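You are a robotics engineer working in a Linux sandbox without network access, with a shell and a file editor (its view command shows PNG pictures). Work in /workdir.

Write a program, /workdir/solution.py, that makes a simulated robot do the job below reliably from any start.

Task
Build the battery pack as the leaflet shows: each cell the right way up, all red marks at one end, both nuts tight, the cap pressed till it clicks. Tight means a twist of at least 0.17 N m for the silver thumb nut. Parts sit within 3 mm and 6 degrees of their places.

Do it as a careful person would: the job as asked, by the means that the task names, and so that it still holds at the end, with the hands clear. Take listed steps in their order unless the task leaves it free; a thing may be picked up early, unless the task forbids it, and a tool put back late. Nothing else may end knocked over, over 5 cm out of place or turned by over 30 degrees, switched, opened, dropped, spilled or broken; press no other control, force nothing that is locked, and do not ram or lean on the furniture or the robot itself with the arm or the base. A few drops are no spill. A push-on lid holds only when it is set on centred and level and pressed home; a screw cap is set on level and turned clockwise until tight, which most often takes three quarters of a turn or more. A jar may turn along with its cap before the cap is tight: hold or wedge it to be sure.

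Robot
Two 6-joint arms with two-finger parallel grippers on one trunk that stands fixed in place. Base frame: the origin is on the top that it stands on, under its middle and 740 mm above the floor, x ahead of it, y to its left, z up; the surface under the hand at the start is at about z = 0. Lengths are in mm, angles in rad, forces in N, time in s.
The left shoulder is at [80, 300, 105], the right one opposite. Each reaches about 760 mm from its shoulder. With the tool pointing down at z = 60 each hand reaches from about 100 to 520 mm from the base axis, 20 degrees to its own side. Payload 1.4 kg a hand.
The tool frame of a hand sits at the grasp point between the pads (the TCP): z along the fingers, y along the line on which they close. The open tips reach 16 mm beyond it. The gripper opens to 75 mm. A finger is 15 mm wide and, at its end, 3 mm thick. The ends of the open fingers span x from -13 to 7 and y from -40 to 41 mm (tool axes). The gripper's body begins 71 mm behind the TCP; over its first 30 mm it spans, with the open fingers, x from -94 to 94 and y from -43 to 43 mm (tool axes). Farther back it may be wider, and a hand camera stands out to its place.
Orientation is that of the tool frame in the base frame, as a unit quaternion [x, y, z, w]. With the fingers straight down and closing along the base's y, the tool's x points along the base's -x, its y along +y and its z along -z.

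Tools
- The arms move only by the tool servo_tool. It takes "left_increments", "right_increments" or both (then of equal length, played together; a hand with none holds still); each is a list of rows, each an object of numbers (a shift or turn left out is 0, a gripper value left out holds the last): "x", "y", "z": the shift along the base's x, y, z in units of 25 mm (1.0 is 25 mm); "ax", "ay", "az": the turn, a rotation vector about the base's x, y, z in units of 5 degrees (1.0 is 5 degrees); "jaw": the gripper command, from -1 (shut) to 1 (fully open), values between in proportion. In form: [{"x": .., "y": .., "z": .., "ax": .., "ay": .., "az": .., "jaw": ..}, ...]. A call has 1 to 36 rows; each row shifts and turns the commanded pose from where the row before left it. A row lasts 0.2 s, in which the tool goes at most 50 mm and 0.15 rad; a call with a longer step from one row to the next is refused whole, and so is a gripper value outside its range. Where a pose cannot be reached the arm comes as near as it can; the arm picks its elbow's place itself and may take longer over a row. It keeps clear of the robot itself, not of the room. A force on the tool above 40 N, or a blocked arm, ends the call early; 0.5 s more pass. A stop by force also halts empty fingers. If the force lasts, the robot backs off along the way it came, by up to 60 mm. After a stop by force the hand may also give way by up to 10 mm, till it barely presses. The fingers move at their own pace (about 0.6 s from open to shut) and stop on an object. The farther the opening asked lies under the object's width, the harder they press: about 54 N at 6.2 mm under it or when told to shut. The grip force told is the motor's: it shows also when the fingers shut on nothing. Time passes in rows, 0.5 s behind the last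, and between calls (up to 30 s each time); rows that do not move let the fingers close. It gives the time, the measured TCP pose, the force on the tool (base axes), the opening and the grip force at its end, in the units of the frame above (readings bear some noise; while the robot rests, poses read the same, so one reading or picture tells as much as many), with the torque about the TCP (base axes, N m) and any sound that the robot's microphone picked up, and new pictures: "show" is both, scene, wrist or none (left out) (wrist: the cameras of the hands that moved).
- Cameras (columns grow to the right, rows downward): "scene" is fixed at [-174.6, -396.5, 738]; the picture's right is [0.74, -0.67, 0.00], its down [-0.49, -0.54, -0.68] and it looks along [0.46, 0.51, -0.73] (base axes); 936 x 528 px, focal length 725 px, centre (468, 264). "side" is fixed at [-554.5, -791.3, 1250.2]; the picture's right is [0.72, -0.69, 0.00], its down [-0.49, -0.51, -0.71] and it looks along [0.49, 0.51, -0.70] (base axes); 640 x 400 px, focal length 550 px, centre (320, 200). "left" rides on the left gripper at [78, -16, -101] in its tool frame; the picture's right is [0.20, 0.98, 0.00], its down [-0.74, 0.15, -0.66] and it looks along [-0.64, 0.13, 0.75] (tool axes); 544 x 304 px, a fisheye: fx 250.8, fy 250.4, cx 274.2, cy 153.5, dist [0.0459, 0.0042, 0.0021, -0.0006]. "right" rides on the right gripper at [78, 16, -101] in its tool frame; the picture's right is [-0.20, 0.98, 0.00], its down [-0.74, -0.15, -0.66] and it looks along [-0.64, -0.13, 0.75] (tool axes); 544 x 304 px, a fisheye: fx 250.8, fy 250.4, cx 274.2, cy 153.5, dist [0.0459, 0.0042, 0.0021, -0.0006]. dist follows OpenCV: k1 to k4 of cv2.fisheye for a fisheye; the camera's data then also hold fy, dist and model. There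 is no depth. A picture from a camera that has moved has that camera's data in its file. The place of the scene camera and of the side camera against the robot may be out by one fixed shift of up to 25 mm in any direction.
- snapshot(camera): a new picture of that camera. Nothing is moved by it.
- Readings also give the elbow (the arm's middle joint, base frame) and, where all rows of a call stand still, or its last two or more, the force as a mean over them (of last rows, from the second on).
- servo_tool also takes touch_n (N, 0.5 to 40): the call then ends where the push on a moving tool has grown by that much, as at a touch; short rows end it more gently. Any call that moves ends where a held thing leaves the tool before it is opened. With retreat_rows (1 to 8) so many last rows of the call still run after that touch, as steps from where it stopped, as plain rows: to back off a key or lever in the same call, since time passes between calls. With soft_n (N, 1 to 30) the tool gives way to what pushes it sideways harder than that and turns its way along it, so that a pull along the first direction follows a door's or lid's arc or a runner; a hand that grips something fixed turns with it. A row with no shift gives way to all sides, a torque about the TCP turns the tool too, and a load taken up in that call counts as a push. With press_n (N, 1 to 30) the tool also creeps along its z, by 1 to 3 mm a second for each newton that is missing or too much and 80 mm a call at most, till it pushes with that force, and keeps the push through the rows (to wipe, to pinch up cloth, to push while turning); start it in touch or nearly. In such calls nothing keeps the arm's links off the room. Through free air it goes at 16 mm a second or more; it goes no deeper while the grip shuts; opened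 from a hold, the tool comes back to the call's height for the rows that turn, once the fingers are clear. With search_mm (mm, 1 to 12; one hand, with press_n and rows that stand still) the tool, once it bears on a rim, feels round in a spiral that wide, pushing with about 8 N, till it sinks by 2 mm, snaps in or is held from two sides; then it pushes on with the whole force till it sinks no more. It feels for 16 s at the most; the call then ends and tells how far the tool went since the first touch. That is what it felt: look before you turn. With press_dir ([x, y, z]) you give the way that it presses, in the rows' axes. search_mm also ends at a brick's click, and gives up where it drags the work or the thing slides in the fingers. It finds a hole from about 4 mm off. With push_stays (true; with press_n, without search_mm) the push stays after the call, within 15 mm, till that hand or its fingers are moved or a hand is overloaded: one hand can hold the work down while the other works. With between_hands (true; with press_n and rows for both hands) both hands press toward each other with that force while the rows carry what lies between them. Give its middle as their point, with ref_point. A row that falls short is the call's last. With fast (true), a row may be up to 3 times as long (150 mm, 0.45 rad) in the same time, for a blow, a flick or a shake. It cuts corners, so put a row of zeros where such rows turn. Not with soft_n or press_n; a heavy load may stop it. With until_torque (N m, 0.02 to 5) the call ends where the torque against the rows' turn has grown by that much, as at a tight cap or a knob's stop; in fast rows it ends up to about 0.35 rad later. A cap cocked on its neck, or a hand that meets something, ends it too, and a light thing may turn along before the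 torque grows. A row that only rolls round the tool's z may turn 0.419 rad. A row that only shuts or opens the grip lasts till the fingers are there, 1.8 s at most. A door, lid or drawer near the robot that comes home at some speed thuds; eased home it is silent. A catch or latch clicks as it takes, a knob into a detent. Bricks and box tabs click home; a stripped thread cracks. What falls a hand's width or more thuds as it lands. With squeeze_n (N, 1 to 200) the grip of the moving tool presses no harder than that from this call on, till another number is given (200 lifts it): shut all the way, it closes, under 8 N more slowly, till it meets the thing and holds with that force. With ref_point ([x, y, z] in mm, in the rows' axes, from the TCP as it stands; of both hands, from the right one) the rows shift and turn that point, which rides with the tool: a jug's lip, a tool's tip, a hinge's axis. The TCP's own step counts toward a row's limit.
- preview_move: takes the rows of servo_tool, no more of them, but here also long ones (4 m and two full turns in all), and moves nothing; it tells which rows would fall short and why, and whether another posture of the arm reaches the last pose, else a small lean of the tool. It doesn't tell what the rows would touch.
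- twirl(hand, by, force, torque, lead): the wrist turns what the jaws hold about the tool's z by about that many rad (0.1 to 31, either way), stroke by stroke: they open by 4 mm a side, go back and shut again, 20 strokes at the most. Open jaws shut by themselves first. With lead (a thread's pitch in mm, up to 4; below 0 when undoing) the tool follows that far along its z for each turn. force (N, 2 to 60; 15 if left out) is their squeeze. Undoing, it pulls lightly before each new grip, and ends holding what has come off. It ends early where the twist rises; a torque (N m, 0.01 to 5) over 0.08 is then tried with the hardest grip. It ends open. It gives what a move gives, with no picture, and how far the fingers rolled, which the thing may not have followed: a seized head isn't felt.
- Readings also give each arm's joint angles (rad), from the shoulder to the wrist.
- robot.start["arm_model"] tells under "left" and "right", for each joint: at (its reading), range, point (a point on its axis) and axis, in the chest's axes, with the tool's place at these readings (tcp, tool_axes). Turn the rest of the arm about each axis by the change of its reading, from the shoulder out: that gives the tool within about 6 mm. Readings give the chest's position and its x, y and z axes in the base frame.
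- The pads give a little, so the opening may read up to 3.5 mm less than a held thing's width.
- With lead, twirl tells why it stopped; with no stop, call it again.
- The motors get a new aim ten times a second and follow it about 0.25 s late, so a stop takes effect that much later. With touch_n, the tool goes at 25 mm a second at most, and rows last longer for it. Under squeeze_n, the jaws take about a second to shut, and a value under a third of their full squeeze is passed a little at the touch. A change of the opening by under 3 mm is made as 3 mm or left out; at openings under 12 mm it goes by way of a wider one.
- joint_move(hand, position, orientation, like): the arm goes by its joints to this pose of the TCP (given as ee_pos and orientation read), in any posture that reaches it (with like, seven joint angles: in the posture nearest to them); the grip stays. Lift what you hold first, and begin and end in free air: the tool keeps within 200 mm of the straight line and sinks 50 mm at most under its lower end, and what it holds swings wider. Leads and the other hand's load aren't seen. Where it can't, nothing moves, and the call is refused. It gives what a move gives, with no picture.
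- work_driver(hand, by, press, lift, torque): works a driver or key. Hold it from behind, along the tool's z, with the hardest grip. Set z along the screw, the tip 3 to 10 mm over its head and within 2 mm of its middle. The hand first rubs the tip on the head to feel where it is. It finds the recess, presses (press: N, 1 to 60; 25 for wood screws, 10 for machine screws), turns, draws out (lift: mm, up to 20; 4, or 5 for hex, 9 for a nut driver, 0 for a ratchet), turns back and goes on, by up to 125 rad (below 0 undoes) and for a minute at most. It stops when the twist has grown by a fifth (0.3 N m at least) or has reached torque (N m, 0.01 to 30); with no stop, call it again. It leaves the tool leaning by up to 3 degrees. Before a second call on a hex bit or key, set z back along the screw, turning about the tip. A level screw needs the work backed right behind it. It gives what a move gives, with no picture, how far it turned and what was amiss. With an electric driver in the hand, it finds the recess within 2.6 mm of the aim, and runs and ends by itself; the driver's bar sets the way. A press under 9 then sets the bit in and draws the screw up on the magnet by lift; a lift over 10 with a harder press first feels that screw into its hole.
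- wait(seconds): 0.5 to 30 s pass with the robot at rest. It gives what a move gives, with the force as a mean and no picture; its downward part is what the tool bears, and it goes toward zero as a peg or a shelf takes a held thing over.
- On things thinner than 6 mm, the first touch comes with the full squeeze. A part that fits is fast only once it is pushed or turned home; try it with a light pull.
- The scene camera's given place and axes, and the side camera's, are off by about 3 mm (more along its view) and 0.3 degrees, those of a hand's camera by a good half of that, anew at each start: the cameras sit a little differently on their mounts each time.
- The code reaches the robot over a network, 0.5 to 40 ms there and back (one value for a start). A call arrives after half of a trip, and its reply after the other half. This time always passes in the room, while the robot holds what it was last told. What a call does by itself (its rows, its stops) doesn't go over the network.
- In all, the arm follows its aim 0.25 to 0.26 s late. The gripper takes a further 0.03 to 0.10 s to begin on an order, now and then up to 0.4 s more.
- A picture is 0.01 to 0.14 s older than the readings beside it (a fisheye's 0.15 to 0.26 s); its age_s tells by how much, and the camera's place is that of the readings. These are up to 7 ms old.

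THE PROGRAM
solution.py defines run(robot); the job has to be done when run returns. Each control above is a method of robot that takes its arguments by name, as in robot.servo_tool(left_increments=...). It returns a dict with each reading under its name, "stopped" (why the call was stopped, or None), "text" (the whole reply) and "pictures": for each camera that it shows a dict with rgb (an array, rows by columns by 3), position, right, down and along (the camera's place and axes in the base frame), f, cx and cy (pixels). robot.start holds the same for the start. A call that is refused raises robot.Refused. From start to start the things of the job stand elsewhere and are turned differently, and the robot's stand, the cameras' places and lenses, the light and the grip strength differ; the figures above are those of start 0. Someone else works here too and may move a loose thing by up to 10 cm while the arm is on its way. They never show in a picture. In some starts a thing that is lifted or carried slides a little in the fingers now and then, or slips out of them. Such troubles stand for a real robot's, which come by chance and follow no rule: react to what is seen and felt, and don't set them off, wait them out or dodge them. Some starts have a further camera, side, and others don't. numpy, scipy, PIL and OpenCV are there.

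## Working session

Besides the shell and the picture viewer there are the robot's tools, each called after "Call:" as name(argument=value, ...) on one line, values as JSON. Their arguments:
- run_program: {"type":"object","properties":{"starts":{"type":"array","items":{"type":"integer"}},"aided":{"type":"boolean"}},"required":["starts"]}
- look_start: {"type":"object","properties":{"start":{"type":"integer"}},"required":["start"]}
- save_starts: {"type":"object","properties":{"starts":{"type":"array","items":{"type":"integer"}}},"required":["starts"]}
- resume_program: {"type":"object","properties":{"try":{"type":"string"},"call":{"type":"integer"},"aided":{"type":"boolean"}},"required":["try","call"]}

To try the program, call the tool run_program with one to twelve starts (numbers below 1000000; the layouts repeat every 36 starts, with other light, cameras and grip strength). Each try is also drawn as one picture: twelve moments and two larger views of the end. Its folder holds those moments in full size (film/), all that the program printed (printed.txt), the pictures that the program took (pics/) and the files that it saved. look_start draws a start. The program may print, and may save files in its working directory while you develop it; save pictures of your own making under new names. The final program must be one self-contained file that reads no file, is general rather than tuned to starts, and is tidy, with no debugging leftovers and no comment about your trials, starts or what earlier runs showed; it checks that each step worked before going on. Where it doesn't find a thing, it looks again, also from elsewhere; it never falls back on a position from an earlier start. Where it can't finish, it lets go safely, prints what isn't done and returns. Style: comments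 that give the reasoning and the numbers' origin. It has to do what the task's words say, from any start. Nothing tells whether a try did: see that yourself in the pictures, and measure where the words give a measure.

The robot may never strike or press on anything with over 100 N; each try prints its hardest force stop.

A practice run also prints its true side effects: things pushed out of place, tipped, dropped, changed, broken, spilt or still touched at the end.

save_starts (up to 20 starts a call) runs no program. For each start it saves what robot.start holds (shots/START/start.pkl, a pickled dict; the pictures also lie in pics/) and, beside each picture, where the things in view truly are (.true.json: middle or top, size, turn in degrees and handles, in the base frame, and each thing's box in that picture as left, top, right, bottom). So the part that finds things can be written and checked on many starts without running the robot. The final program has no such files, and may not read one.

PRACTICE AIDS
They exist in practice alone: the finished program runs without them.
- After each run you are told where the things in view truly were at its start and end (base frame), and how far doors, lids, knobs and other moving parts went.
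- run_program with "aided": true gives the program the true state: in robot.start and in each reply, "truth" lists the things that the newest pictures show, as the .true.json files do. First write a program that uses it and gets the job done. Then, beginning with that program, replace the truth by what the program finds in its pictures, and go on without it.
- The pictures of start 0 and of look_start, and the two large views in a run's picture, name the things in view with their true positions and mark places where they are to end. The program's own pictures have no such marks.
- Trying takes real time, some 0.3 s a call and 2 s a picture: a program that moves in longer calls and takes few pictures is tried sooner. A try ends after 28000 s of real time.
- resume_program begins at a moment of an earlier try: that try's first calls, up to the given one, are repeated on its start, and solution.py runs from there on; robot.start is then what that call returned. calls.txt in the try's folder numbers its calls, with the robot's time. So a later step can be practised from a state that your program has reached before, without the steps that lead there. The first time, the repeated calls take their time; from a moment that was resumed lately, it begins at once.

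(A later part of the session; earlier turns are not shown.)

Call:
run_program(starts=[35,72,73,74,75,76,77,78,79,80,81,82])

```text
start 35: the program ran to its end; ended at 1828 s after 1039 calls; force stops 0; side effects: none; picture: runs/047_start35/film.png
truly, at the start (base frame, mm): cell case middle [321.0, -86.0, 51.0], turned -91.0 degrees; teal cell middle [406.0, 210.0, 33.0], turned -26.0 degrees; teal cell middle [320.0, 127.0, 33.0], turned 122.0 degrees; teal cell middle [255.0, 154.0, 15.0], turned -90.0 degrees; teal cell middle [255.0, 109.0, 15.0], turned -90.0 degrees; teal cell middle [365.0, 62.0, 39.0], turned -90.0 degrees; teal cell middle [365.0, 17.0, 39.0], turned -90.0 degrees; teal cell middle [255.0, 61.0, 15.0], turned -90.0 degrees; teal cell middle [255.0, 19.0, 15.0], turned -90.0 degrees; yellow side panel middle [426.0, 80.0, 31.0], turned -99.0 degrees; yellow side panel middle [465.0, 74.0, 31.0], turned -99.0 degrees; white cell frame middle [148.0, -63.0, 5.0], turned -104.0 degrees; red contact plate middle [277.0, -198.0, 6.0], turned 157.0 degrees; blue bridge plate middle [441.0, -74.0, 6.0], turned 148.0 degrees; black contact plate middle [340.0, 251.0, 6.0], turned 161.0 degrees; green balance board middle [231.0, -385.0, 14.0], turned -160.0 degrees
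truly, at the end (base frame, mm): cell case middle [171.0, -62.0, 51.0], turned -78.0 degrees; teal cell middle [152.0, -29.0, 37.0], turned -119.0 degrees; teal cell middle [162.0, -77.0, 36.0], turned 45.0 degrees; teal cell middle [157.0, -53.0, 36.0], turned -57.0 degrees; teal cell middle [190.0, -95.0, 36.0], turned 98.0 degrees; teal cell middle [185.0, -72.0, 36.0], turned -2.0 degrees; teal cell middle [175.0, -25.0, 37.0], turned 27.0 degrees; teal cell middle [167.0, -100.0, 36.0], turned -147.0 degrees; teal cell middle [180.0, -48.0, 37.0], turned -176.0 degrees; yellow side panel middle [196.0, -58.0, 37.0], turned -78.0 degrees; yellow side panel middle [147.0, -68.0, 37.0], turned -78.0 degrees; white cell frame middle [171.0, -62.0, 68.0], turned -78.0 degrees; red contact plate middle [163.0, -27.0, 75.0], turned -80.0 degrees; blue bridge plate middle [171.0, -62.0, 75.0], turned -78.0 degrees; green balance board middle [171.0, -62.0, 84.0], turned -78.0 degrees; grey pack cover middle [171.0, -62.0, 93.0], turned -78.0 degrees
668 s: the frame is not where it was
786 s: the frame does not go in
857 s: the frame does not go in
1725 s: the fingers missed the cap
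1742 s: the fingers missed the cap
1762 s: the fingers missed the cap
1780 s: the fingers missed the cap
1801 s: the fingers missed the cap
1820 s: the fingers missed the cap
STOPPED at 23 put in the cap at x -12, y 0 of the case the fingers missed the cap

start 72: the program ran to its end; ended at 2327 s after 1290 calls; force stops 0; side effects: none; picture: runs/047_start72/film.png
truly, at the start (base frame, mm): cell case middle [363.0, -66.0, 51.0], turned 156.0 degrees; teal cell middle [263.0, 347.0, 33.0], turned 28.0 degrees; teal cell middle [308.0, 136.0, 39.0], turned -90.0 degrees; teal cell middle [200.0, 256.0, 15.0], turned -86.0 degrees; teal cell middle [203.0, 211.0, 15.0], turned -86.0 degrees; teal cell middle [308.0, 91.0, 39.0], turned -90.0 degrees; teal cell middle [308.0, 46.0, 39.0], turned -90.0 degrees; teal cell middle [206.0, 164.0, 15.0], turned -86.0 degrees; teal cell middle [209.0, 121.0, 15.0], turned -86.0 degrees; yellow side panel middle [401.0, 248.0, 31.0], turned -83.0 degrees; yellow side panel middle [440.0, 253.0, 31.0], turned -83.0 degrees; white cell frame middle [177.0, -175.0, 5.0], turned -97.0 degrees; red contact plate middle [484.0, -59.0, 6.0], turned -120.0 degrees; blue bridge plate middle [464.0, 29.0, 6.0], turned 177.0 degrees; black contact plate middle [385.0, 151.0, 6.0], turned 66.0 degrees; green balance board middle [156.0, 8.0, 10.0], turned 11.0 degrees
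truly, at the end (base frame, mm): cell case middle [283.0, -2.0, 51.0], turned 115.0 degrees; teal cell middle [289.0, 14.0, 36.0], turned -22.0 degrees; teal cell middle [287.0, -39.0, 37.0], turned -51.0 degrees; teal cell middle [257.0, 26.0, 36.0], turned 104.0 degrees; teal cell middle [267.0, 4.0, 36.0], turned -34.0 degrees; teal cell middle [309.0, -29.0, 37.0], turned -19.0 degrees; teal cell middle [279.0, 36.0, 36.0], turned -120.0 degrees; teal cell middle [277.0, -18.0, 37.0], turned 61.0 degrees; yellow side panel middle [260.0, -13.0, 37.0], turned -65.0 degrees; yellow side panel middle [306.0, 8.0, 37.0], turned 115.0 degrees; white cell frame middle [282.0, -2.0, 68.0], turned -65.0 degrees; red contact plate middle [298.0, -34.0, 75.0], turned -65.0 degrees; blue bridge plate middle [282.0, -3.0, 75.0], turned 115.0 degrees; green balance board middle [283.0, -2.0, 84.0], turned 115.0 degrees; grey pack cover middle [283.0, -2.0, 93.0], turned 115.0 degrees; silver thumb nut middle [258.0, 53.0, 99.0], turned 32.0 degrees
290 s: the panel does not go in
310 s: the panel is not where it was
1125 s: the case is not where it was
2121 s: the nut is not on its stud
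2166 s: the arms stopped while looking round: out of reach
built 2320.3 cpu 277 MB 228

start 73: the program ran to its end; ended at 1595 s after 897 calls; force stops 0; side effects: none; picture: runs/047_start73/film.png
truly, at the start (base frame, mm): cell case middle [349.0, 21.0, 51.0], turned -170.0 degrees; teal cell middle [226.0, 343.0, 33.0], turned -61.0 degrees; teal cell middle [335.0, 249.0, 39.0], turned -79.0 degrees; teal cell middle [244.0, 260.0, 15.0], turned -97.0 degrees; teal cell middle [239.0, 216.0, 15.0], turned -97.0 degrees; teal cell middle [344.0, 205.0, 39.0], turned -79.0 degrees; teal cell middle [353.0, 161.0, 39.0], turned -79.0 degrees; teal cell middle [232.0, 169.0, 15.0], turned -97.0 degrees; teal cell middle [227.0, 126.0, 15.0], turned -97.0 degrees; yellow side panel middle [434.0, 235.0, 31.0], turned -102.0 degrees; yellow side panel middle [473.0, 227.0, 31.0], turned -102.0 degrees; white cell frame middle [221.0, -210.0, 16.0], turned -47.0 degrees; red contact plate middle [346.0, -87.0, 6.0], turned 131.0 degrees; blue bridge plate middle [124.0, 6.0, 6.0], turned -178.0 degrees; black contact plate middle [480.0, -4.0, 6.0], turned 71.0 degrees; green balance board middle [350.0, -221.0, 18.0], turned -77.0 degrees
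truly, at the end (base frame, mm): cell case middle [249.0, 10.0, 51.0], turned 90.0 degrees; teal cell middle [237.0, -26.0, 37.0], turned 163.0 degrees; teal cell middle [261.0, -26.0, 37.0], turned -109.0 degrees; teal cell middle [238.0, 46.0, 36.0], turned 78.0 degrees; teal cell middle [237.0, 22.0, 36.0], turned -94.0 degrees; teal cell middle [237.0, -2.0, 37.0], turned -38.0 degrees; yellow side panel middle [224.0, 10.0, 37.0], turned 90.0 degrees; yellow side panel middle [275.0, 11.0, 37.0], turned 90.0 degrees; white cell frame middle [249.0, 10.0, 68.0], turned 89.0 degrees; red contact plate middle [249.0, -26.0, 75.0], turned -91.0 degrees; blue bridge plate middle [249.0, 9.0, 75.0], turned -91.0 degrees; black contact plate middle [250.0, 46.0, 75.0], turned 89.0 degrees; green balance board middle [249.0, 10.0, 84.0], turned 90.0 degrees; grey pack cover middle [249.0, 10.0, 93.0], turned 90.0 degrees; silver thumb nut middle [249.0, 70.0, 99.0], turned 122.0 degrees; silver thumb nut middle [249.0, -50.0, 99.0], turned 144.0 degrees
329 s: the cell slipped from the fingers
built 1587.5 cpu 149 MB 220

start 74: the program ran to its end; ended at 1536 s after 826 calls; force stops 0; side effects: none; picture: runs/047_start74/film.png
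truly, at the start (base frame, mm): cell case middle [125.0, -100.0, 51.0], turned 79.0 degrees; teal cell middle [504.0, 289.0, 33.0], turned -27.0 degrees; teal cell middle [356.0, 189.0, 39.0], turned -92.0 degrees; teal cell middle [256.0, 232.0, 15.0], turned -90.0 degrees; teal cell middle [256.0, 187.0, 15.0], turned -90.0 degrees; teal cell middle [354.0, 144.0, 39.0], turned -92.0 degrees; teal cell middle [353.0, 100.0, 39.0], turned -92.0 degrees; teal cell middle [255.0, 140.0, 15.0], turned -90.0 degrees; teal cell middle [255.0, 97.0, 15.0], turned -90.0 degrees; yellow side panel middle [446.0, 113.0, 31.0], turned -76.0 degrees; yellow side panel middle [485.0, 122.0, 31.0], turned -76.0 degrees; white cell frame middle [449.0, -239.0, 18.0], turned 71.0 degrees; red contact plate middle [287.0, 45.0, 6.0], turned 102.0 degrees; blue bridge plate middle [427.0, 6.0, 6.0], turned -65.0 degrees; black contact plate middle [120.0, 26.0, 6.0], turned -122.0 degrees; green balance board middle [342.0, -238.0, 15.0], turned 89.0 degrees
truly, at the end (base frame, mm): cell case middle [248.0, -20.0, 51.0], turned 90.0 degrees; teal cell middle [236.0, -56.0, 37.0], turned -88.0 degrees; teal cell middle [260.0, -56.0, 36.0], turned -123.0 degrees; teal cell middle [236.0, -32.0, 37.0], turned 82.0 degrees; teal cell middle [237.0, 16.0, 36.0], turned 128.0 degrees; teal cell middle [236.0, -8.0, 36.0], turned -152.0 degrees; teal cell middle [260.0, -8.0, 36.0], turned 178.0 degrees; teal cell middle [260.0, 16.0, 36.0], turned -84.0 degrees; teal cell middle [260.0, -32.0, 36.0], turned -37.0 degrees; yellow side panel middle [223.0, -20.0, 37.0], turned -90.0 degrees; yellow side panel middle [273.0, -21.0, 37.0], turned -90.0 degrees; white cell frame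 middle [249.0, -20.0, 68.0], turned 90.0 degrees; red contact plate middle [248.0, -57.0, 75.0], turned -90.0 degrees; blue bridge plate middle [249.0, -21.0, 75.0], turned -90.0 degrees; black contact plate middle [248.0, 17.0, 75.0], turned -91.0 degrees; green balance board middle [248.0, -20.0, 84.0], turned 90.0 degrees
built 1528.8 cpu 145 MB 216

start 75: the program ran to its end; ended at 1558 s after 900 calls; force stops 0; side effects: none; picture: runs/047_start75/film.png
truly, at the start (base frame, mm): cell case middle [103.0, -116.0, 51.0], turned -60.0 degrees; teal cell middle [375.0, 217.0, 33.0], turned -50.0 degrees; teal cell middle [365.0, 107.0, 39.0], turned -90.0 degrees; teal cell middle [281.0, 193.0, 15.0], turned -109.0 degrees; teal cell middle [267.0, 150.0, 15.0], turned -109.0 degrees; teal cell middle [365.0, 62.0, 39.0], turned -90.0 degrees; teal cell middle [365.0, 17.0, 39.0], turned -90.0 degrees; teal cell middle [252.0, 106.0, 15.0], turned -109.0 degrees; teal cell middle [238.0, 65.0, 15.0], turned -109.0 degrees; yellow side panel middle [431.0, 67.0, 31.0], turned -71.0 degrees; yellow side panel middle [469.0, 80.0, 31.0], turned -71.0 degrees; white cell frame middle [207.0, -282.0, 17.0], turned -125.0 degrees; red contact plate middle [280.0, -168.0, 6.0], turned -79.0 degrees; blue bridge plate middle [295.0, -108.0, 6.0], turned 5.0 degrees; black contact plate middle [434.0, -47.0, 6.0], turned -78.0 degrees; green balance board middle [402.0, -110.0, 3.0], turned 6.0 degrees
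truly, at the end (base frame, mm): cell case middle [217.0, -44.0, 51.0], turned -107.0 degrees; teal cell middle [216.0, -6.0, 37.0], turned 54.0 degrees; teal cell middle [202.0, -52.0, 36.0], turned 164.0 degrees; teal cell middle [232.0, -36.0, 37.0], turned -177.0 degrees; teal cell middle [194.0, -74.0, 36.0], turned 172.0 degrees; teal cell middle [239.0, -13.0, 37.0], turned -31.0 degrees; teal cell middle [225.0, -59.0, 36.0], turned 14.0 degrees; teal cell middle [217.0, -82.0, 36.0], turned -130.0 degrees; teal cell middle [209.0, -29.0, 37.0], turned -133.0 degrees; yellow side panel middle [192.0, -36.0, 37.0], turned -107.0 degrees; yellow side panel middle [241.0, -52.0, 37.0], turned -107.0 degrees; white cell frame middle [217.0, -44.0, 68.0], turned -108.0 degrees; red contact plate middle [228.0, -10.0, 75.0], turned 72.0 degrees; blue bridge plate middle [217.0, -44.0, 75.0], turned -107.0 degrees; black contact plate middle [206.0, -78.0, 75.0], turned -108.0 degrees; green balance board middle [217.0, -44.0, 84.0], turned -107.0 degrees
883 s: the nut is not where it was
built 1551.2 cpu 136 MB 220

start 76: the program ran to its end; ended at 1454 s after 839 calls; force stops 0; side effects: none; picture: runs/047_start76/film.png
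truly, at the start (base frame, mm): cell case middle [321.0, -10.0, 51.0], turned -65.0 degrees; teal cell middle [490.0, 267.0, 33.0], turned -7.0 degrees; teal cell middle [322.0, 254.0, 39.0], turned -108.0 degrees; teal cell middle [182.0, 274.0, 15.0], turned -78.0 degrees; teal cell middle [191.0, 230.0, 15.0], turned -78.0 degrees; teal cell middle [308.0, 211.0, 39.0], turned -108.0 degrees; teal cell middle [295.0, 168.0, 39.0], turned -108.0 degrees; teal cell middle [201.0, 183.0, 15.0], turned -78.0 degrees; teal cell middle [210.0, 141.0, 15.0], turned -78.0 degrees; yellow side panel middle [406.0, 171.0, 31.0], turned -72.0 degrees; yellow side panel middle [444.0, 184.0, 31.0], turned -72.0 degrees; white cell frame middle [200.0, -73.0, 18.0], turned -85.0 degrees; red contact plate middle [474.0, -77.0, 6.0], turned -173.0 degrees; blue bridge plate middle [435.0, 7.0, 6.0], turned -84.0 degrees; black contact plate middle [407.0, 73.0, 6.0], turned 5.0 degrees; green balance board middle [303.0, -258.0, 17.0], turned 133.0 degrees
truly, at the end (base frame, mm): cell case middle [289.0, 7.0, 51.0], turned -90.0 degrees; teal cell middle [277.0, -4.0, 36.0], turned -162.0 degrees; teal cell middle [301.0, -4.0, 36.0], turned 56.0 degrees; teal cell middle [301.0, -29.0, 36.0], turned 68.0 degrees; teal cell middle [277.0, -28.0, 36.0], turned 172.0 degrees; teal cell middle [301.0, 44.0, 37.0], turned -139.0 degrees; teal cell middle [277.0, 44.0, 37.0], turned -94.0 degrees; teal cell middle [301.0, 19.0, 37.0], turned 52.0 degrees; teal cell middle [277.0, 20.0, 37.0], turned 127.0 degrees; yellow side panel middle [315.0, 7.0, 37.0], turned -90.0 degrees; yellow side panel middle [264.0, 8.0, 37.0], turned -90.0 degrees; white cell frame middle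 [289.0, 8.0, 68.0], turned -90.0 degrees; red contact plate middle [289.0, 44.0, 75.0], turned -90.0 degrees; blue bridge plate middle [290.0, 9.0, 75.0], turned -90.0 degrees; black contact plate middle [290.0, -29.0, 75.0], turned 90.0 degrees; green balance board middle [289.0, 8.0, 84.0], turned -90.0 degrees
built 1446.8 cpu 116 MB 220

start 77: the program ran to its end; ended at 1563 s after 873 calls; force stops 0; side effects: none; picture: runs/047_start77/film.png
truly, at the start (base frame, mm): cell case middle [340.0, 15.0, 51.0], turned 4.0 degrees; teal cell middle [295.0, 278.0, 33.0], turned 152.0 degrees; teal cell middle [348.0, 181.0, 39.0], turned -83.0 degrees; teal cell middle [238.0, 229.0, 15.0], turned -94.0 degrees; teal cell middle [234.0, 184.0, 15.0], turned -94.0 degrees; teal cell middle [354.0, 136.0, 39.0], turned -83.0 degrees; teal cell middle [359.0, 91.0, 39.0], turned -83.0 degrees; teal cell middle [231.0, 137.0, 15.0], turned -94.0 degrees; teal cell middle [228.0, 95.0, 15.0], turned -94.0 degrees; yellow side panel middle [421.0, 200.0, 31.0], turned -78.0 degrees; yellow side panel middle [460.0, 209.0, 31.0], turned -78.0 degrees; white cell frame middle [378.0, -89.0, 5.0], turned 170.0 degrees; red contact plate middle [487.0, -91.0, 6.0], turned -22.0 degrees; blue bridge plate middle [478.0, 73.0, 6.0], turned 56.0 degrees; black contact plate middle [85.0, -16.0, 6.0], turned 154.0 degrees; green balance board middle [379.0, -266.0, 17.0], turned 153.0 degrees
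truly, at the end (base frame, mm): cell case middle [234.0, -34.0, 51.0], turned 90.0 degrees; teal cell middle [222.0, -70.0, 37.0], turned 91.0 degrees; teal cell middle [221.0, -22.0, 36.0], turned -144.0 degrees; teal cell middle [221.0, 3.0, 36.0], turned 140.0 degrees; teal cell middle [245.0, 3.0, 36.0], turned -52.0 degrees; teal cell middle [245.0, -22.0, 36.0], turned -170.0 degrees; teal cell middle [245.0, -70.0, 36.0], turned -114.0 degrees; teal cell middle [222.0, -46.0, 37.0], turned 110.0 degrees; teal cell middle [246.0, -46.0, 36.0], turned -39.0 degrees; yellow side panel middle [208.0, -34.0, 37.0], turned -90.0 degrees; yellow side panel middle [259.0, -33.0, 37.0], turned -90.0 degrees; white cell frame middle [233.0, -34.0, 68.0], turned -90.0 degrees; red contact plate middle [234.0, -69.0, 75.0], turned 90.0 degrees; blue bridge plate middle [234.0, -34.0, 75.0], turned 90.0 degrees; black contact plate middle [233.0, 3.0, 75.0], turned 90.0 degrees; green balance board middle [233.0, -34.0, 84.0], turned 90.0 degrees
132 s: the fingers missed the nut
151 s: the nut is not where it was
built 1555.3 cpu 147 MB 216

start 78: the program ran to its end; ended at 1514 s after 846 calls; force stops 0; side effects: none; picture: runs/047_start78/film.png
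truly, at the start (base frame, mm): cell case middle [145.0, 66.0, 51.0], turned 81.0 degrees; teal cell middle [336.0, 221.0, 33.0], turned 168.0 degrees; teal cell middle [351.0, 68.0, 39.0], turned -91.0 degrees; teal cell middle [255.0, 154.0, 15.0], turned -90.0 degrees; teal cell middle [255.0, 109.0, 15.0], turned -90.0 degrees; teal cell middle [350.0, 23.0, 39.0], turned -91.0 degrees; teal cell middle [349.0, -22.0, 39.0], turned -91.0 degrees; teal cell middle [255.0, 61.0, 15.0], turned -90.0 degrees; teal cell middle [255.0, 19.0, 15.0], turned -90.0 degrees; yellow side panel middle [414.0, 87.0, 31.0], turned -78.0 degrees; yellow side panel middle [453.0, 95.0, 31.0], turned -78.0 degrees; white cell frame middle [235.0, -162.0, 18.0], turned -27.0 degrees; red contact plate middle [369.0, -101.0, 6.0], turned -145.0 degrees; blue bridge plate middle [424.0, 214.0, 6.0], turned 175.0 degrees; black contact plate middle [453.0, 0.0, 6.0], turned -91.0 degrees; green balance board middle [190.0, -348.0, 12.0], turned 112.0 degrees
truly, at the end (base frame, mm): cell case middle [143.0, 66.0, 51.0], turned 80.0 degrees; teal cell middle [157.0, 76.0, 37.0], turned 68.0 degrees; teal cell middle [125.0, 32.0, 36.0], turned -162.0 degrees; teal cell middle [138.0, 104.0, 37.0], turned -49.0 degrees; teal cell middle [130.0, 56.0, 37.0], turned 46.0 degrees; teal cell middle [134.0, 80.0, 37.0], turned -42.0 degrees; teal cell middle [149.0, 28.0, 36.0], turned -27.0 degrees; teal cell middle [162.0, 99.0, 37.0], turned -19.0 degrees; teal cell middle [153.0, 51.0, 36.0], turned 148.0 degrees; yellow side panel middle [119.0, 71.0, 37.0], turned -100.0 degrees; yellow side panel middle [168.0, 61.0, 37.0], turned -100.0 degrees; white cell frame middle [143.0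, 65.0, 68.0], turned 80.0 degrees; red contact plate middle [137.0, 29.0, 75.0], turned -100.0 degrees; blue bridge plate middle [143.0, 65.0, 75.0], turned 80.0 degrees; black contact plate middle [150.0, 100.0, 75.0], turned -100.0 degrees; green balance board middle [144.0, 65.0, 84.0], turned 80.0 degrees
1420 s: the fingers missed the cap
1438 s: the fingers missed the cap
1455 s: the fingers missed the cap
1473 s: the fingers missed the cap
1490 s: the fingers missed the cap
1507 s: the fingers missed the cap
STOPPED at 23 put in the cap at x -12, y 0 of the case the fingers missed the cap

start 79: the program ran to its end; ended at 1312 s after 678 calls; force stops 0; side effects: none; picture: runs/047_start79/film.png
truly, at the start (base frame, mm): cell case middle [259.0, 17.0, 51.0], turned -85.0 degrees; teal cell middle [455.0, 335.0, 33.0], turned 29.0 degrees; teal cell middle [329.0, 242.0, 39.0], turned -88.0 degrees; teal cell middle [218.0, 335.0, 15.0], turned -82.0 degrees; teal cell middle [225.0, 290.0, 15.0], turned -82.0 degrees; teal cell middle [330.0, 197.0, 39.0], turned -88.0 degrees; teal cell middle [332.0, 152.0, 39.0], turned -88.0 degrees; teal cell middle [231.0, 243.0, 15.0], turned -82.0 degrees; teal cell middle [237.0, 201.0, 15.0], turned -82.0 degrees; yellow side panel middle [394.0, 171.0, 31.0], turned -105.0 degrees; yellow side panel middle [432.0, 161.0, 31.0], turned -105.0 degrees; white cell frame middle [111.0, -99.0, 5.0], turned 77.0 degrees; red contact plate middle [118.0, 99.0, 6.0], turned 0.0 degrees; blue bridge plate middle [387.0, 33.0, 6.0], turned -98.0 degrees; black contact plate middle [48.0, 146.0, 6.0], turned 102.0 degrees; green balance board middle [389.0, -200.0, 17.0], turned -173.0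 degrees
truly, at the end (base frame, mm): cell case middle [259.0, 17.0, 51.0], turned -86.0 degrees; teal cell middle [245.0, 52.0, 37.0], turned -57.0 degrees; teal cell middle [272.0, 7.0, 37.0], turned 171.0 degrees; teal cell middle [274.0, -18.0, 37.0], turned 54.0 degrees; teal cell middle [270.0, 30.0, 37.0], turned 134.0 degrees; teal cell middle [248.0, 4.0, 37.0], turned -129.0 degrees; teal cell middle [268.0, 54.0, 37.0], turned -69.0 degrees; teal cell middle [250.0, -20.0, 37.0], turned 147.0 degrees; teal cell middle [246.0, 28.0, 37.0], turned -49.0 degrees; yellow side panel middle [284.0, 20.0, 37.0], turned -86.0 degrees; yellow side panel middle [233.0, 16.0, 37.0], turned -86.0 degrees; white cell frame middle [259.0, 17.0, 68.0], turned 94.0 degrees; red contact plate middle [256.0, 53.0, 75.0], turned -86.0 degrees; blue bridge plate middle [387.0, 33.0, 6.0], turned -98.0 degrees; black contact plate middle [48.0, 146.0, 6.0], turned 102.0 degrees; green balance board middle [425.0, 366.0, 3.0], turned 90.0 degrees
993 s: no blue plate is to be seen
1057 s: no blue plate is to be seen
1121 s: no blue plate is to be seen
1185 s: no blue plate is to be seen
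1248 s: no blue plate is to be seen
1312 s: no blue plate is to be seen
STOPPED at 14 put in the blue plate at x 0, y 0 of the case no blue plate is to be seen

start 80: the program ran to its end; ended at 1637 s after 902 calls; force stops 0; side effects: none; picture: runs/047_start80/film.png
truly, at the start (base frame, mm): cell case middle [416.0, 300.0, 51.0], turned 161.0 degrees; teal cell middle [208.0, 654.0, 33.0], turned 37.0 degrees; teal cell middle [364.0, 526.0, 39.0], turned -82.0 degrees; teal cell middle [236.0, 546.0, 15.0], turned -86.0 degrees; teal cell middle [239.0, 502.0, 15.0], turned -86.0 degrees; teal cell middle [370.0, 481.0, 39.0], turned -82.0 degrees; teal cell middle [375.0, 437.0, 39.0], turned -82.0 degrees; teal cell middle [243.0, 454.0, 15.0], turned -86.0 degrees; teal cell middle [246.0, 412.0, 15.0], turned -86.0 degrees; yellow side panel middle [438.0, 500.0, 31.0], turned -87.0 degrees; yellow side panel middle [478.0, 502.0, 31.0], turned -87.0 degrees; white cell frame middle [102.0, 39.0, 8.0], turned 96.0 degrees; red contact plate middle [164.0, 252.0, 6.0], turned 139.0 degrees; blue bridge plate middle [133.0, 371.0, 6.0], turned 78.0 degrees; black contact plate middle [477.0, 624.0, 6.0], turned -112.0 degrees; green balance board middle [269.0, 292.0, 16.0], turned 107.0 degrees
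truly, at the end (base frame, mm): cell case middle [171.0, -62.0, 51.0], turned 90.0 degrees; teal cell middle [159.0, -98.0, 37.0], turned -24.0 degrees; teal cell middle [159.0, -50.0, 36.0], turned 172.0 degrees; teal cell middle [159.0, -26.0, 36.0], turned -80.0 degrees; teal cell middle [159.0, -74.0, 37.0], turned 125.0 degrees; teal cell middle [182.0, -50.0, 36.0], turned 111.0 degrees; teal cell middle [183.0, -98.0, 37.0], turned 36.0 degrees; teal cell middle [182.0, -74.0, 36.0], turned 127.0 degrees; teal cell middle [183.0, -26.0, 36.0], turned 11.0 degrees; yellow side panel middle [146.0, -62.0, 37.0], turned 90.0 degrees; yellow side panel middle [197.0, -61.0, 37.0], turned 90.0 degrees; white cell frame middle [171.0, -62.0, 68.0], turned -90.0 degrees; red contact plate middle [172.0, -98.0, 75.0], turned -90.0 degrees; blue bridge plate middle [171.0, -63.0, 75.0], turned -89.0 degrees; black contact plate middle [171.0, -26.0, 75.0], turned 92.0 degrees; green balance board middle [170.0, -62.0, 84.0], turned 90.0 degrees
74 s: the frame is not where it was
built 1629.8 cpu 146 MB 224

start 81: the program ran to its end; ended at 1344 s after 798 calls; force stops 0; side effects: none; picture: runs/047_start81/film.png
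truly, at the start (base frame, mm): cell case middle [316.0, -82.0, 51.0], turned 93.0 degrees; teal cell middle [374.0, 237.0, 33.0], turned 112.0 degrees; teal cell middle [343.0, 127.0, 39.0], turned -101.0 degrees; teal cell middle [220.0, 144.0, 15.0], turned -122.0 degrees; teal cell middle [196.0, 106.0, 15.0], turned -122.0 degrees; teal cell middle [334.0, 83.0, 39.0], turned -101.0 degrees; teal cell middle [325.0, 39.0, 39.0], turned -101.0 degrees; teal cell middle [171.0, 66.0, 15.0], turned -122.0 degrees; teal cell middle [149.0, 30.0, 15.0], turned -122.0 degrees; yellow side panel middle [431.0, 83.0, 31.0], turned -86.0 degrees; yellow side panel middle [471.0, 86.0, 31.0], turned -86.0 degrees; white cell frame middle [177.0, -193.0, 13.0], turned -41.0 degrees; red contact plate middle [410.0, -406.0, 6.0], turned -59.0 degrees; blue bridge plate middle [427.0, -91.0, 6.0], turned 73.0 degrees; black contact plate middle [574.0, 152.0, 6.0], turned -128.0 degrees; green balance board middle [440.0, -196.0, 11.0], turned 84.0 degrees
truly, at the end (base frame, mm): cell case middle [259.0, -21.0, 51.0], turned 105.0 degrees; teal cell middle [258.0, -58.0, 37.0], turned 67.0 degrees; teal cell middle [268.0, -6.0, 36.0], turned 168.0 degrees; teal cell middle [239.0, 11.0, 36.0], turned -51.0 degrees; teal cell middle [251.0, -36.0, 37.0], turned -80.0 degrees; teal cell middle [245.0, -13.0, 36.0], turned -26.0 degrees; teal cell middle [280.0, -53.0, 37.0], turned -72.0 degrees; teal cell middle [262.0, 17.0, 36.0], turned 98.0 degrees; teal cell middle [274.0, -29.0, 37.0], turned 109.0 degrees; yellow side panel middle [283.0, -13.0, 37.0], turned -75.0 degrees; yellow side panel middle [235.0, -26.0, 37.0], turned -75.0 degrees; white cell frame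 middle [260.0, -21.0, 68.0], turned 105.0 degrees; red contact plate middle [269.0, -55.0, 75.0], turned 105.0 degrees; black contact plate middle [250.0, 15.0, 75.0], turned -75.0 degrees; green balance board middle [259.0, -21.0, 84.0], turned 105.0 degrees; grey pack cover middle [259.0, -21.0, 93.0], turned 105.0 degrees
built 1336.2 cpu 111 MB 217

start 82: the program ran to its end; ended at 1512 s after 837 calls; force stops 0; side effects: none; picture: runs/047_start82/film.png
truly, at the start (base frame, mm): cell case middle [315.0, -10.0, 51.0], turned -90.0 degrees; teal cell middle [367.0, 290.0, 33.0], turned -38.0 degrees; teal cell middle [336.0, 191.0, 39.0], turned -88.0 degrees; teal cell middle [228.0, 291.0, 15.0], turned -91.0 degrees; teal cell middle [227.0, 246.0, 15.0], turned -91.0 degrees; teal cell middle [338.0, 146.0, 39.0], turned -88.0 degrees; teal cell middle [339.0, 101.0, 39.0], turned -88.0 degrees; teal cell middle [227.0, 199.0, 15.0], turned -91.0 degrees; teal cell middle [226.0, 156.0, 15.0], turned -91.0 degrees; yellow side panel middle [450.0, 195.0, 31.0], turned -89.0 degrees; yellow side panel middle [490.0, 196.0, 31.0], turned -89.0 degrees; white cell frame middle [164.0, -105.0, 14.0], turned -132.0 degrees; red contact plate middle [172.0, 13.0, 6.0], turned -10.0 degrees; blue bridge plate middle [399.0, -42.0, 6.0], turned -153.0 degrees; black contact plate middle [409.0, 108.0, 6.0], turned 76.0 degrees; green balance board middle [349.0, -269.0, 17.0], turned -73.0 degrees
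truly, at the end (base frame, mm): cell case middle [313.0, -9.0, 51.0], turned -91.0 degrees; teal cell middle [301.0, 27.0, 37.0], turned -83.0 degrees; teal cell middle [325.0, 26.0, 37.0], turned -134.0 degrees; teal cell middle [324.0, -45.0, 36.0], turned 69.0 degrees; teal cell middle [301.0, 3.0, 36.0], turned 146.0 degrees; teal cell middle [325.0, -21.0, 36.0], turned -28.0 degrees; teal cell middle [301.0, -21.0, 36.0], turned -178.0 degrees; teal cell middle [325.0, 3.0, 37.0], turned 65.0 degrees; teal cell middle [301.0, -45.0, 36.0], turned 20.0 degrees; yellow side panel middle [337.0, -9.0, 37.0], turned -91.0 degrees; yellow side panel middle [288.0, -10.0, 37.0], turned -91.0 degrees; white cell frame middle [313.0, -9.0, 68.0], turned -91.0 degrees; red contact plate middle [313.0, 27.0, 75.0], turned -90.0 degrees; blue bridge plate middle [314.0, -8.0, 75.0], turned 90.0 degrees; black contact plate middle [312.0, -45.0, 75.0], turned 89.0 degrees; green balance board middle [313.0, -9.0, 84.0], turned -91.0 degrees
597 s: no hand can get at the blue plate
built 1506.3 cpu 137 MB 228
```

```bash
cd /workdir && ls && cat dev/ev.sh && wc -l src/*.py && F=cap N=60 dev/ev.sh 047_start35 23
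```

```text
build.py
cache
dev
k0.py
lay.py
mont.py
pics
py
resume.txt
runs
shots
solution.py
src
src_042
src_043
src_bak1
start0
v
#!/bin/bash
# ev.sh RUN [from-step] : only the events
awk -v a="STEP ${2:-0} " 'index($0,a){p=1} p' runs/$1/trace.txt | grep -E "^ +# (FAILED|relocate|set down|plan|STEP|site|show|pack|width|grip miss|touch|seated False|found (${F:-none}))|stopped" | sed 's/^ *# //;s/attempt>//;s/fit>//;s/bring>//;s/fetch>//;s/ put in the//;s/ of the case//' | cut -c1-${W:-110} | head -${N:-60} | tr '\n' ';'; echo
   194 src/10_geometry.py
    81 src/20_solids.py
   143 src/30_views.py
   226 src/35_shapes.py
   125 src/40_fit.py
   196 src/45_belief.py
   278 src/50_survey.py
   280 src/60_motion.py
   162 src/70_scene.py
   200 src/80_plan.py
   245 src/85_handle.py
   210 src/87_table.py
   121 src/88_fasten.py
    77 src/90_job.py
  2538 total
STEP 23 cap at x -12, y 0;plan cap left 0.99 pitch 8 [-4.  0. 21.];grip miss [ 0.3 -0.6  0.3];width 15.7 of 13;FAILED the fingers missed the cap;plan cap left 1.31 pitch 8 [-4.  0. 21.];grip miss [-0.4  0.6 -1.1];width 0.0 of 13;FAILED the fingers missed the cap;plan cap left 1.45 pitch 8 [-4.  0. 21.];grip miss [0.5 0.6 1.1];width 0.0 of 13;FAILED the fingers missed the cap;plan cap left 1.37 pitch 8 [-4.  0. 21.];grip miss [ 0.6 -0.3 -0.6];width 0.0 of 13;FAILED the fingers missed the cap;plan cap left 2.34 pitch 12 [ 0.  2. 21.];grip miss [ 0.6  0.1 -0.9];width 0.0 of 21.4;FAILED the fingers missed the cap;plan cap left 1.25 pitch 16 [-6.  0. 21.];grip miss [ 0.1  0.5 -1. ];width 0.0 of 13;FAILED the fingers missed the cap;
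```

```bash
cd /workdir && cat src/85_handle.py
```

```text
# ---------------------------------------------------------------- handling

FLEX = 0.4          # mm that the links give under a light push, unseen by the motors


class Handler(Scene):
    """Takes parts and sets them into the case."""

    spoilt = None       # a part whose grip has proved no good

    def ways(self, place, case=None):
        """The ways in, as poses of the part: where it is let go, where it enters, and above."""
        case = self.belief.where(self.case) if case is None else case
        heights = (place.release, (place.release + place.above) / 2, place.above)
        return np.array([[case @ place.pose(z) @ S for z in heights] for S in likenesses(place.kind)])

    def park(self, hand):
        if np.abs(self.belief.joints[hand] - parked(hand)).max() > 0.1:
            self.travel(hand, parked(hand))

    def withdraw(self, hand, by, up=EZ):
        """Draws the hand back in the plane of its fingers, as far as the joints allow."""
        goals = [backed(self.belief.where(hand), part * by, hand, up) for part in (1, 0.8, 0.6, 0.4, 0.2)]
        self.glide(hand, next((M for M in goals if joint_room(ik(M, hand)) > 0), goals[-1]), 60)

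    def close_in(self, hand, thing, grip, up=EZ):
        """Brings the open fingers round a thing, looking at it on the way. Returns how far short they stay."""
        def goal(by):
            return backed(self.belief.where(thing) @ grip.tool, by, hand, up)

        self.travel(hand, goal(LIFT), grip.open)
        if not self.see(hand, thing)[0]:
            self.glide(hand, goal(30))
            if not self.see(hand, thing, need=0.34)[0]:     # a glare lowers a fit to this; bare table gives 0 to 0.2
                if thing.parent is None:
                    self.refuted.append((thing.kind, self.belief.where(thing)[:2, 3]))
                    self.belief.forget(thing)
                raise Lost(f"the {thing.kind} is not where it was")
        M = self.belief.where(thing)
        if thing.parent is None and thing.kind not in ("cell", "panel") and abs(M[2, 3]) < 2.5 and tilt(M) < 5 * DEG:
            self.belief.rest(thing, 0, 0.3, 0.3)
        self.glide(hand, goal(20))
        self.see(hand, thing)
        self.glide(hand, goal(3), 40)
        self.settle(hand, goal(0))
        note('grip miss', np.round(log(inv(goal(0)) @ self.belief.where(hand))[:3], 1))
        return -(inv(goal(0)) @ self.belief.where(hand))[2, 3]

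    def take(self, hand, thing, grip, up=EZ):
        belief, giver = self.belief, thing.parent
        # The table stops the fingers 2 mm short at most. Shut on a tray's edge, they would drag the tray.
        if self.close_in(hand, thing, grip, up) > (3.5 if thing.kind in SLABS else 5.5) and not giver:
            raise Wedged(thing)
        self.shut(hand, thing, grip)
        if giver:
            self.jaws(giver, self.grasps[giver] + 22)
            self.withdraw(giver, LIFT, -belief.where(giver)[:3, 2])
        else:
            self.withdraw(hand, LIFT)
        self.see(hand, thing)

    def hand_over(self, giver, end, ways):
        """Holds a part out between the arms, and the other hand takes it by its top (1) or its other end (-1)."""
        thing, taker, free = self.held(giver), OTHER[giver], end * EZ
        choices = END_GRIPS[end] if thing.kind == "cell" else GRIPS[thing.kind]
        shows = np.tile(np.eye(4), (6000, 1, 1))
        shows[:, :3, :3] = Rotation.random(len(shows), random_state=RNG).as_matrix()
        shows[:, :3, 3] = RNG.uniform((230, -120, 190), (400, 120, 300), (len(shows), 3))
        costs = np.maximum(*(strain(shows @ inv(thing.pose) @ shift(z=-by), giver) for by in (0, LIFT)))
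        costs -= SIDE[taker] * (shows[:, 1, :3] @ free)
        tools, room = np.array([grip.tool for grip in choices]), Room(self, giver)
        for i in np.nonzero(costs < -0.3)[0]:
            both = np.maximum(strain(shows[i] @ tools, taker), strain(shows[i] @ shift(*LIFT * free) @ tools, taker))
            costs[i] += np.sort(both)[len(both) // 5] - 10
        best = (np.inf,)
        for i in np.argsort(costs)[:8]:
            q, up = ik(shows[i] @ inv(thing.pose), giver), shows[i, :3, :3] @ free
            if costs[i] < np.inf and room.clearance(q, self.width(giver) + 22, self.load(giver)) > 12:
                cost, grip = Planner(self, taker, thing, q).carry(choices, shows[i], ways, best[0], up)
                best = (cost, q, grip, up) if grip else best
        if best[0] == np.inf:
            raise Stuck("the hands cannot meet")
        _, q, grip, up = best
        note('show', fk(q, giver)[:3, 3].round(), up.round(1), round(best[0], 2))
        self.travel(giver, q)
        self.see(giver, thing)
        self.take(taker, thing, grip, up)
        self.park(giver)

    def plan(self, place, things):
        """The best of some parts for a place: cost, hand, part and grip."""
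        ways, need, best, serves = self.ways(place), -1 if place.flipped else 1, (np.inf, None, None, None), {}
        for thing, hand in itertools.product(things, HANDS):
            M, planner = self.belief.where(thing), Planner(self, hand, thing)
            plans = [(0, grips_on(thing.kind, M), ways if M[2, 2] > 0.7 else None)]
            if thing.kind == "cell":
                lying, upper = abs(M[2, 2]) < 0.7, int(np.sign(M[2, 2]))
                serves = serves or {h: Planner(self, h, thing).serves(END_GRIPS[need], ways) for h in HANDS}
                plans = [(0, END_GRIPS[need], ways)] if upper == need and not lying else []
                # Each hand-over changes the hand and the end that is held. Standing cells are kept for
                # the places that need none.
                for end, choices in (SIDE_GRIPS if lying else {upper: END_GRIPS[upper]}).items():
                    plans.append((4 * (lying != place.flipped)
                                  + (8 + serves[hand] if end == need else 4 + serves[OTHER[hand]]), choices, None))
            for extra, choices, onward in plans:
                cost, grip = planner.carry(choices, M, onward, best[0] - extra)
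                best = (cost + extra, hand, thing, grip) if grip else best
        return best

    def shut(self, hand, thing, grip):
        belief, before = self.belief, self.belief.where(hand)
        edgewise = thing.kind == "panel" and grip.width > 10       # it would buckle under the full squeeze
        width = self.grasps[hand] = self.jaws(hand, 0, squeeze_n=6 if edgewise else 200)
        note('width', width, 'of', grip.width)
        if not grip.width - 4.5 < width < grip.width + 2.5:
            raise Stuck(f"the fingers missed the {thing.kind}")
        # The pads centre and align the part; along them it stays about where it was.
        pads = grip.tool @ shift(z=TIP - 4)
        crept = adjoint(grip.tool) @ log(inv(before) @ belief.where(hand))
        belief.grasp(thing, hand, spread_at(pads, 0.4, 3, 0.4, 6, 1.5, 6) + 0.4 * np.outer(crept, crept))
        self.spoilt = None
        off = log(inv(shift(z=TIP - 4)) @ thing.pose @ pads)
        J = np.zeros((6, len(belief.cov)))
        J[:, thing.slot] = adjoint(inv(pads))
        belief.learn(J[1::2], -off[1::2], (0.25, 1.2 * DEG, 1.2 * DEG))

    def miss(self, thing, goal):
        """How far a part is from a pose in the case, in the case's axes."""
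        now = inv(self.belief.where(self.case)) @ self.belief.where(thing)
        return np.r_[(now - goal)[:3, 3], rotvec(now @ inv(goal))]

    def lower(self, hand, place, z, slack=1.8):
        """Lowers the held part to a height, with a light push. False if it is caught above it."""
        def above():
            return self.miss(self.held(hand), place.pose(z))[2]

        self.play({hand: self.line(hand, shift(z=-above() - 2) @ self.aims[hand], 25)})
        note('lower', z, self.miss(self.held(hand), place.pose(z))[:3].round(1))
        return above() < slack

    def goes_in(self, hand, place):
        depths = [*np.arange(place.entry - 5, place.release + 3, -12), place.release]
        return all(self.lower(hand, place, z) for z in depths)

    def way_in(self, hand, place):
        """The number of the best way in for the part as it is held, or None."""
        thing = self.held(hand)
        return Planner(self, hand, thing).put_down(Grip(inv(thing.pose), self.width(hand), 0, 0), self.ways(place))[1]

    def approach(self, hand, place):
        """Brings the held part over its place, after a look at the pack. Returns the tool's pose as a
        function of the part's height, and how the part is turned."""
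        belief, thing, way = self.belief, self.held(hand), self.way_in(hand, place)
        if way is None:
            raise Stuck(f"the {thing.kind} cannot be brought to its place in this grip")
        turned = likenesses(place.kind)[way]

        def goal(z):
            return belief.where(self.case) @ place.pose(z) @ turned @ inv(thing.pose)

        # A frame, board or cover in the hand hides the pack, so that is looked at from beside it.
        sides = [shift(z=abs(y) / 7) @ goal(max(place.above, 110) if y else place.above) @ shift(y=y * SIDE[hand])
                 for y in (0, 65, -65)[place.kind in SLABS:]]
        for M in sides:
            if strain(M, hand) < np.inf and Room(self, hand).clearance(ik(M, hand), self.width(hand), self.load(hand)) > -1:
                self.travel(hand, M)
                if self.see(hand, self.case, thing)[0]:
                    break
        else:
            raise Lost("the case is not where it was")
        if np.linalg.norm((goal(place.above) - belief.where(hand))[:3, 3]) > 12:
            self.travel(hand, goal(place.above))
        return goal, turned

    def feel_rim(self, hand, place, goal):
        """Sight cannot tell a shallow hole from its rim, so the part is first set on the rim on purpose.
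        A nut's place is surest across the pads, and the others' rims are broadest across the case."""
        belief, thing = self.belief, self.held(hand)
        across = belief.where(hand if place.kind == "nut" else self.case)[:2, 1]
        for by, depth in ((5, 4), (-5, 4), (5, 8)):
            self.glide(hand, shift(*by * across) @ goal(place.entry + 4), 40)
            self.see(hand, self.case, thing)
            self.settle(hand, shift(*by * across) @ goal(place.entry + 4), 1.2, 3, 0)
            touched = not self.lower(hand, place, place.entry - depth, 0)
            if touched:
                belief.touch(thing, self.case, place.entry - FLEX)
                note('touch', self.miss(thing, place.pose(place.entry))[:3].round(1))
            self.glide(hand, shift(z=6 if touched else depth + 4) @ belief.where(hand), 40)
            if touched:
                return
        raise Stuck(f"the {thing.kind} touches nothing at its place")

    def enter(self, hand, place, goal):
        """The joints slip by about a millimetre at a time, more than some parts have room for. One that is caught
        on a rim is lifted and tried again, each time where the hole is likeliest after the tries so far."""
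        thing, hover = self.held(hand), place.entry + 4
        reach = 0 if place.kind in ("cell", "nut") else thing.shape.corners[:, :2].max()
        offsets = grid(*[np.arange(-4, 4.1, 0.25)] * 2)
        odds, jammed, shallow = 1 / (2 + (offsets ** 2).sum(1)) ** 2, 0, place.entry - place.seat < 11
        if shallow:
            self.feel_rim(hand, place, goal)
        for k in range(24):
            aside = shift(*self.belief.where(self.case)[:2, :2] @ offsets[odds.argmax()])
            self.glide(hand, aside @ goal(hover), 40)
            shifted = abs(self.width(hand) - self.grasps[hand]) > 2.5
            if k % 3 == 0 or jammed or shifted:
                self.settle(hand, aside @ goal(hover), 1.2, 4, reach)
                if not self.see(hand, self.case, thing)[1] and shifted or jammed > 2:
                    break
            self.settle(hand, aside @ goal(hover), 0.7, 6, reach)
            note('hover', self.miss(thing, place.pose(hover))[:3].round(1))
            if self.goes_in(hand, place):
                return
            miss = self.miss(thing, place.pose(place.entry))
            jammed += miss[2] < -3
            if shallow and miss[2] > 1.2:       # nothing stands above the rim, so the first touch was too low
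                self.belief.touch(thing, self.case, place.entry - FLEX)
            odds *= 1 - 0.75 * np.exp(-((offsets - miss[:2]) ** 2).sum(1) / 0.8)
            self.glide(hand, shift(z=max(4 - miss[2], 3)) @ self.belief.where(hand), 40)
        self.spoilt = thing
        raise Stuck(f"the {thing.kind} does not go in")

    def release(self, hand, place, turned):
        """Lets go, and looks whether the part sits in its place. If not, it counts as loose again."""
        belief, thing = self.belief, self.held(hand)
        seat = place.pose(place.release if place.kind == "nut" else place.seat) @ turned
        self.jaws(hand, self.grasps[hand] + 9)
        belief.reset(thing, self.case, seat, spread(1, 1, 2, 4, 4, 2))
        shown = False
        for by in (30, 25, 25):
            if not shown:
                self.withdraw(hand, by)
                shown = self.see(hand, self.case, thing)[1]
        miss = self.miss(thing, seat)
        note('seated', shown, miss[:3].round(1), (miss[3:] / DEG).round(1))
        if not shown or np.linalg.norm(miss[:2]) > 2.7 or abs(miss[2]) > 2.7 or np.linalg.norm(miss[3:5]) > 5 * DEG:
            belief.hand_to(thing, None, spread(1, 1, 1, 2, 2, 2))
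            raise Stuck(f"the {thing.kind} does not sit in its place")
        belief.reset(thing, self.case, seat, spread(0.25, 0.25, 0.5, 0.3, 0.3, 0.2))
        thing.place = place

    def insert(self, hand, place):
        goal, turned = self.approach(hand, place)
        self.enter(hand, place, goal)
        self.release(hand, place, turned)
```

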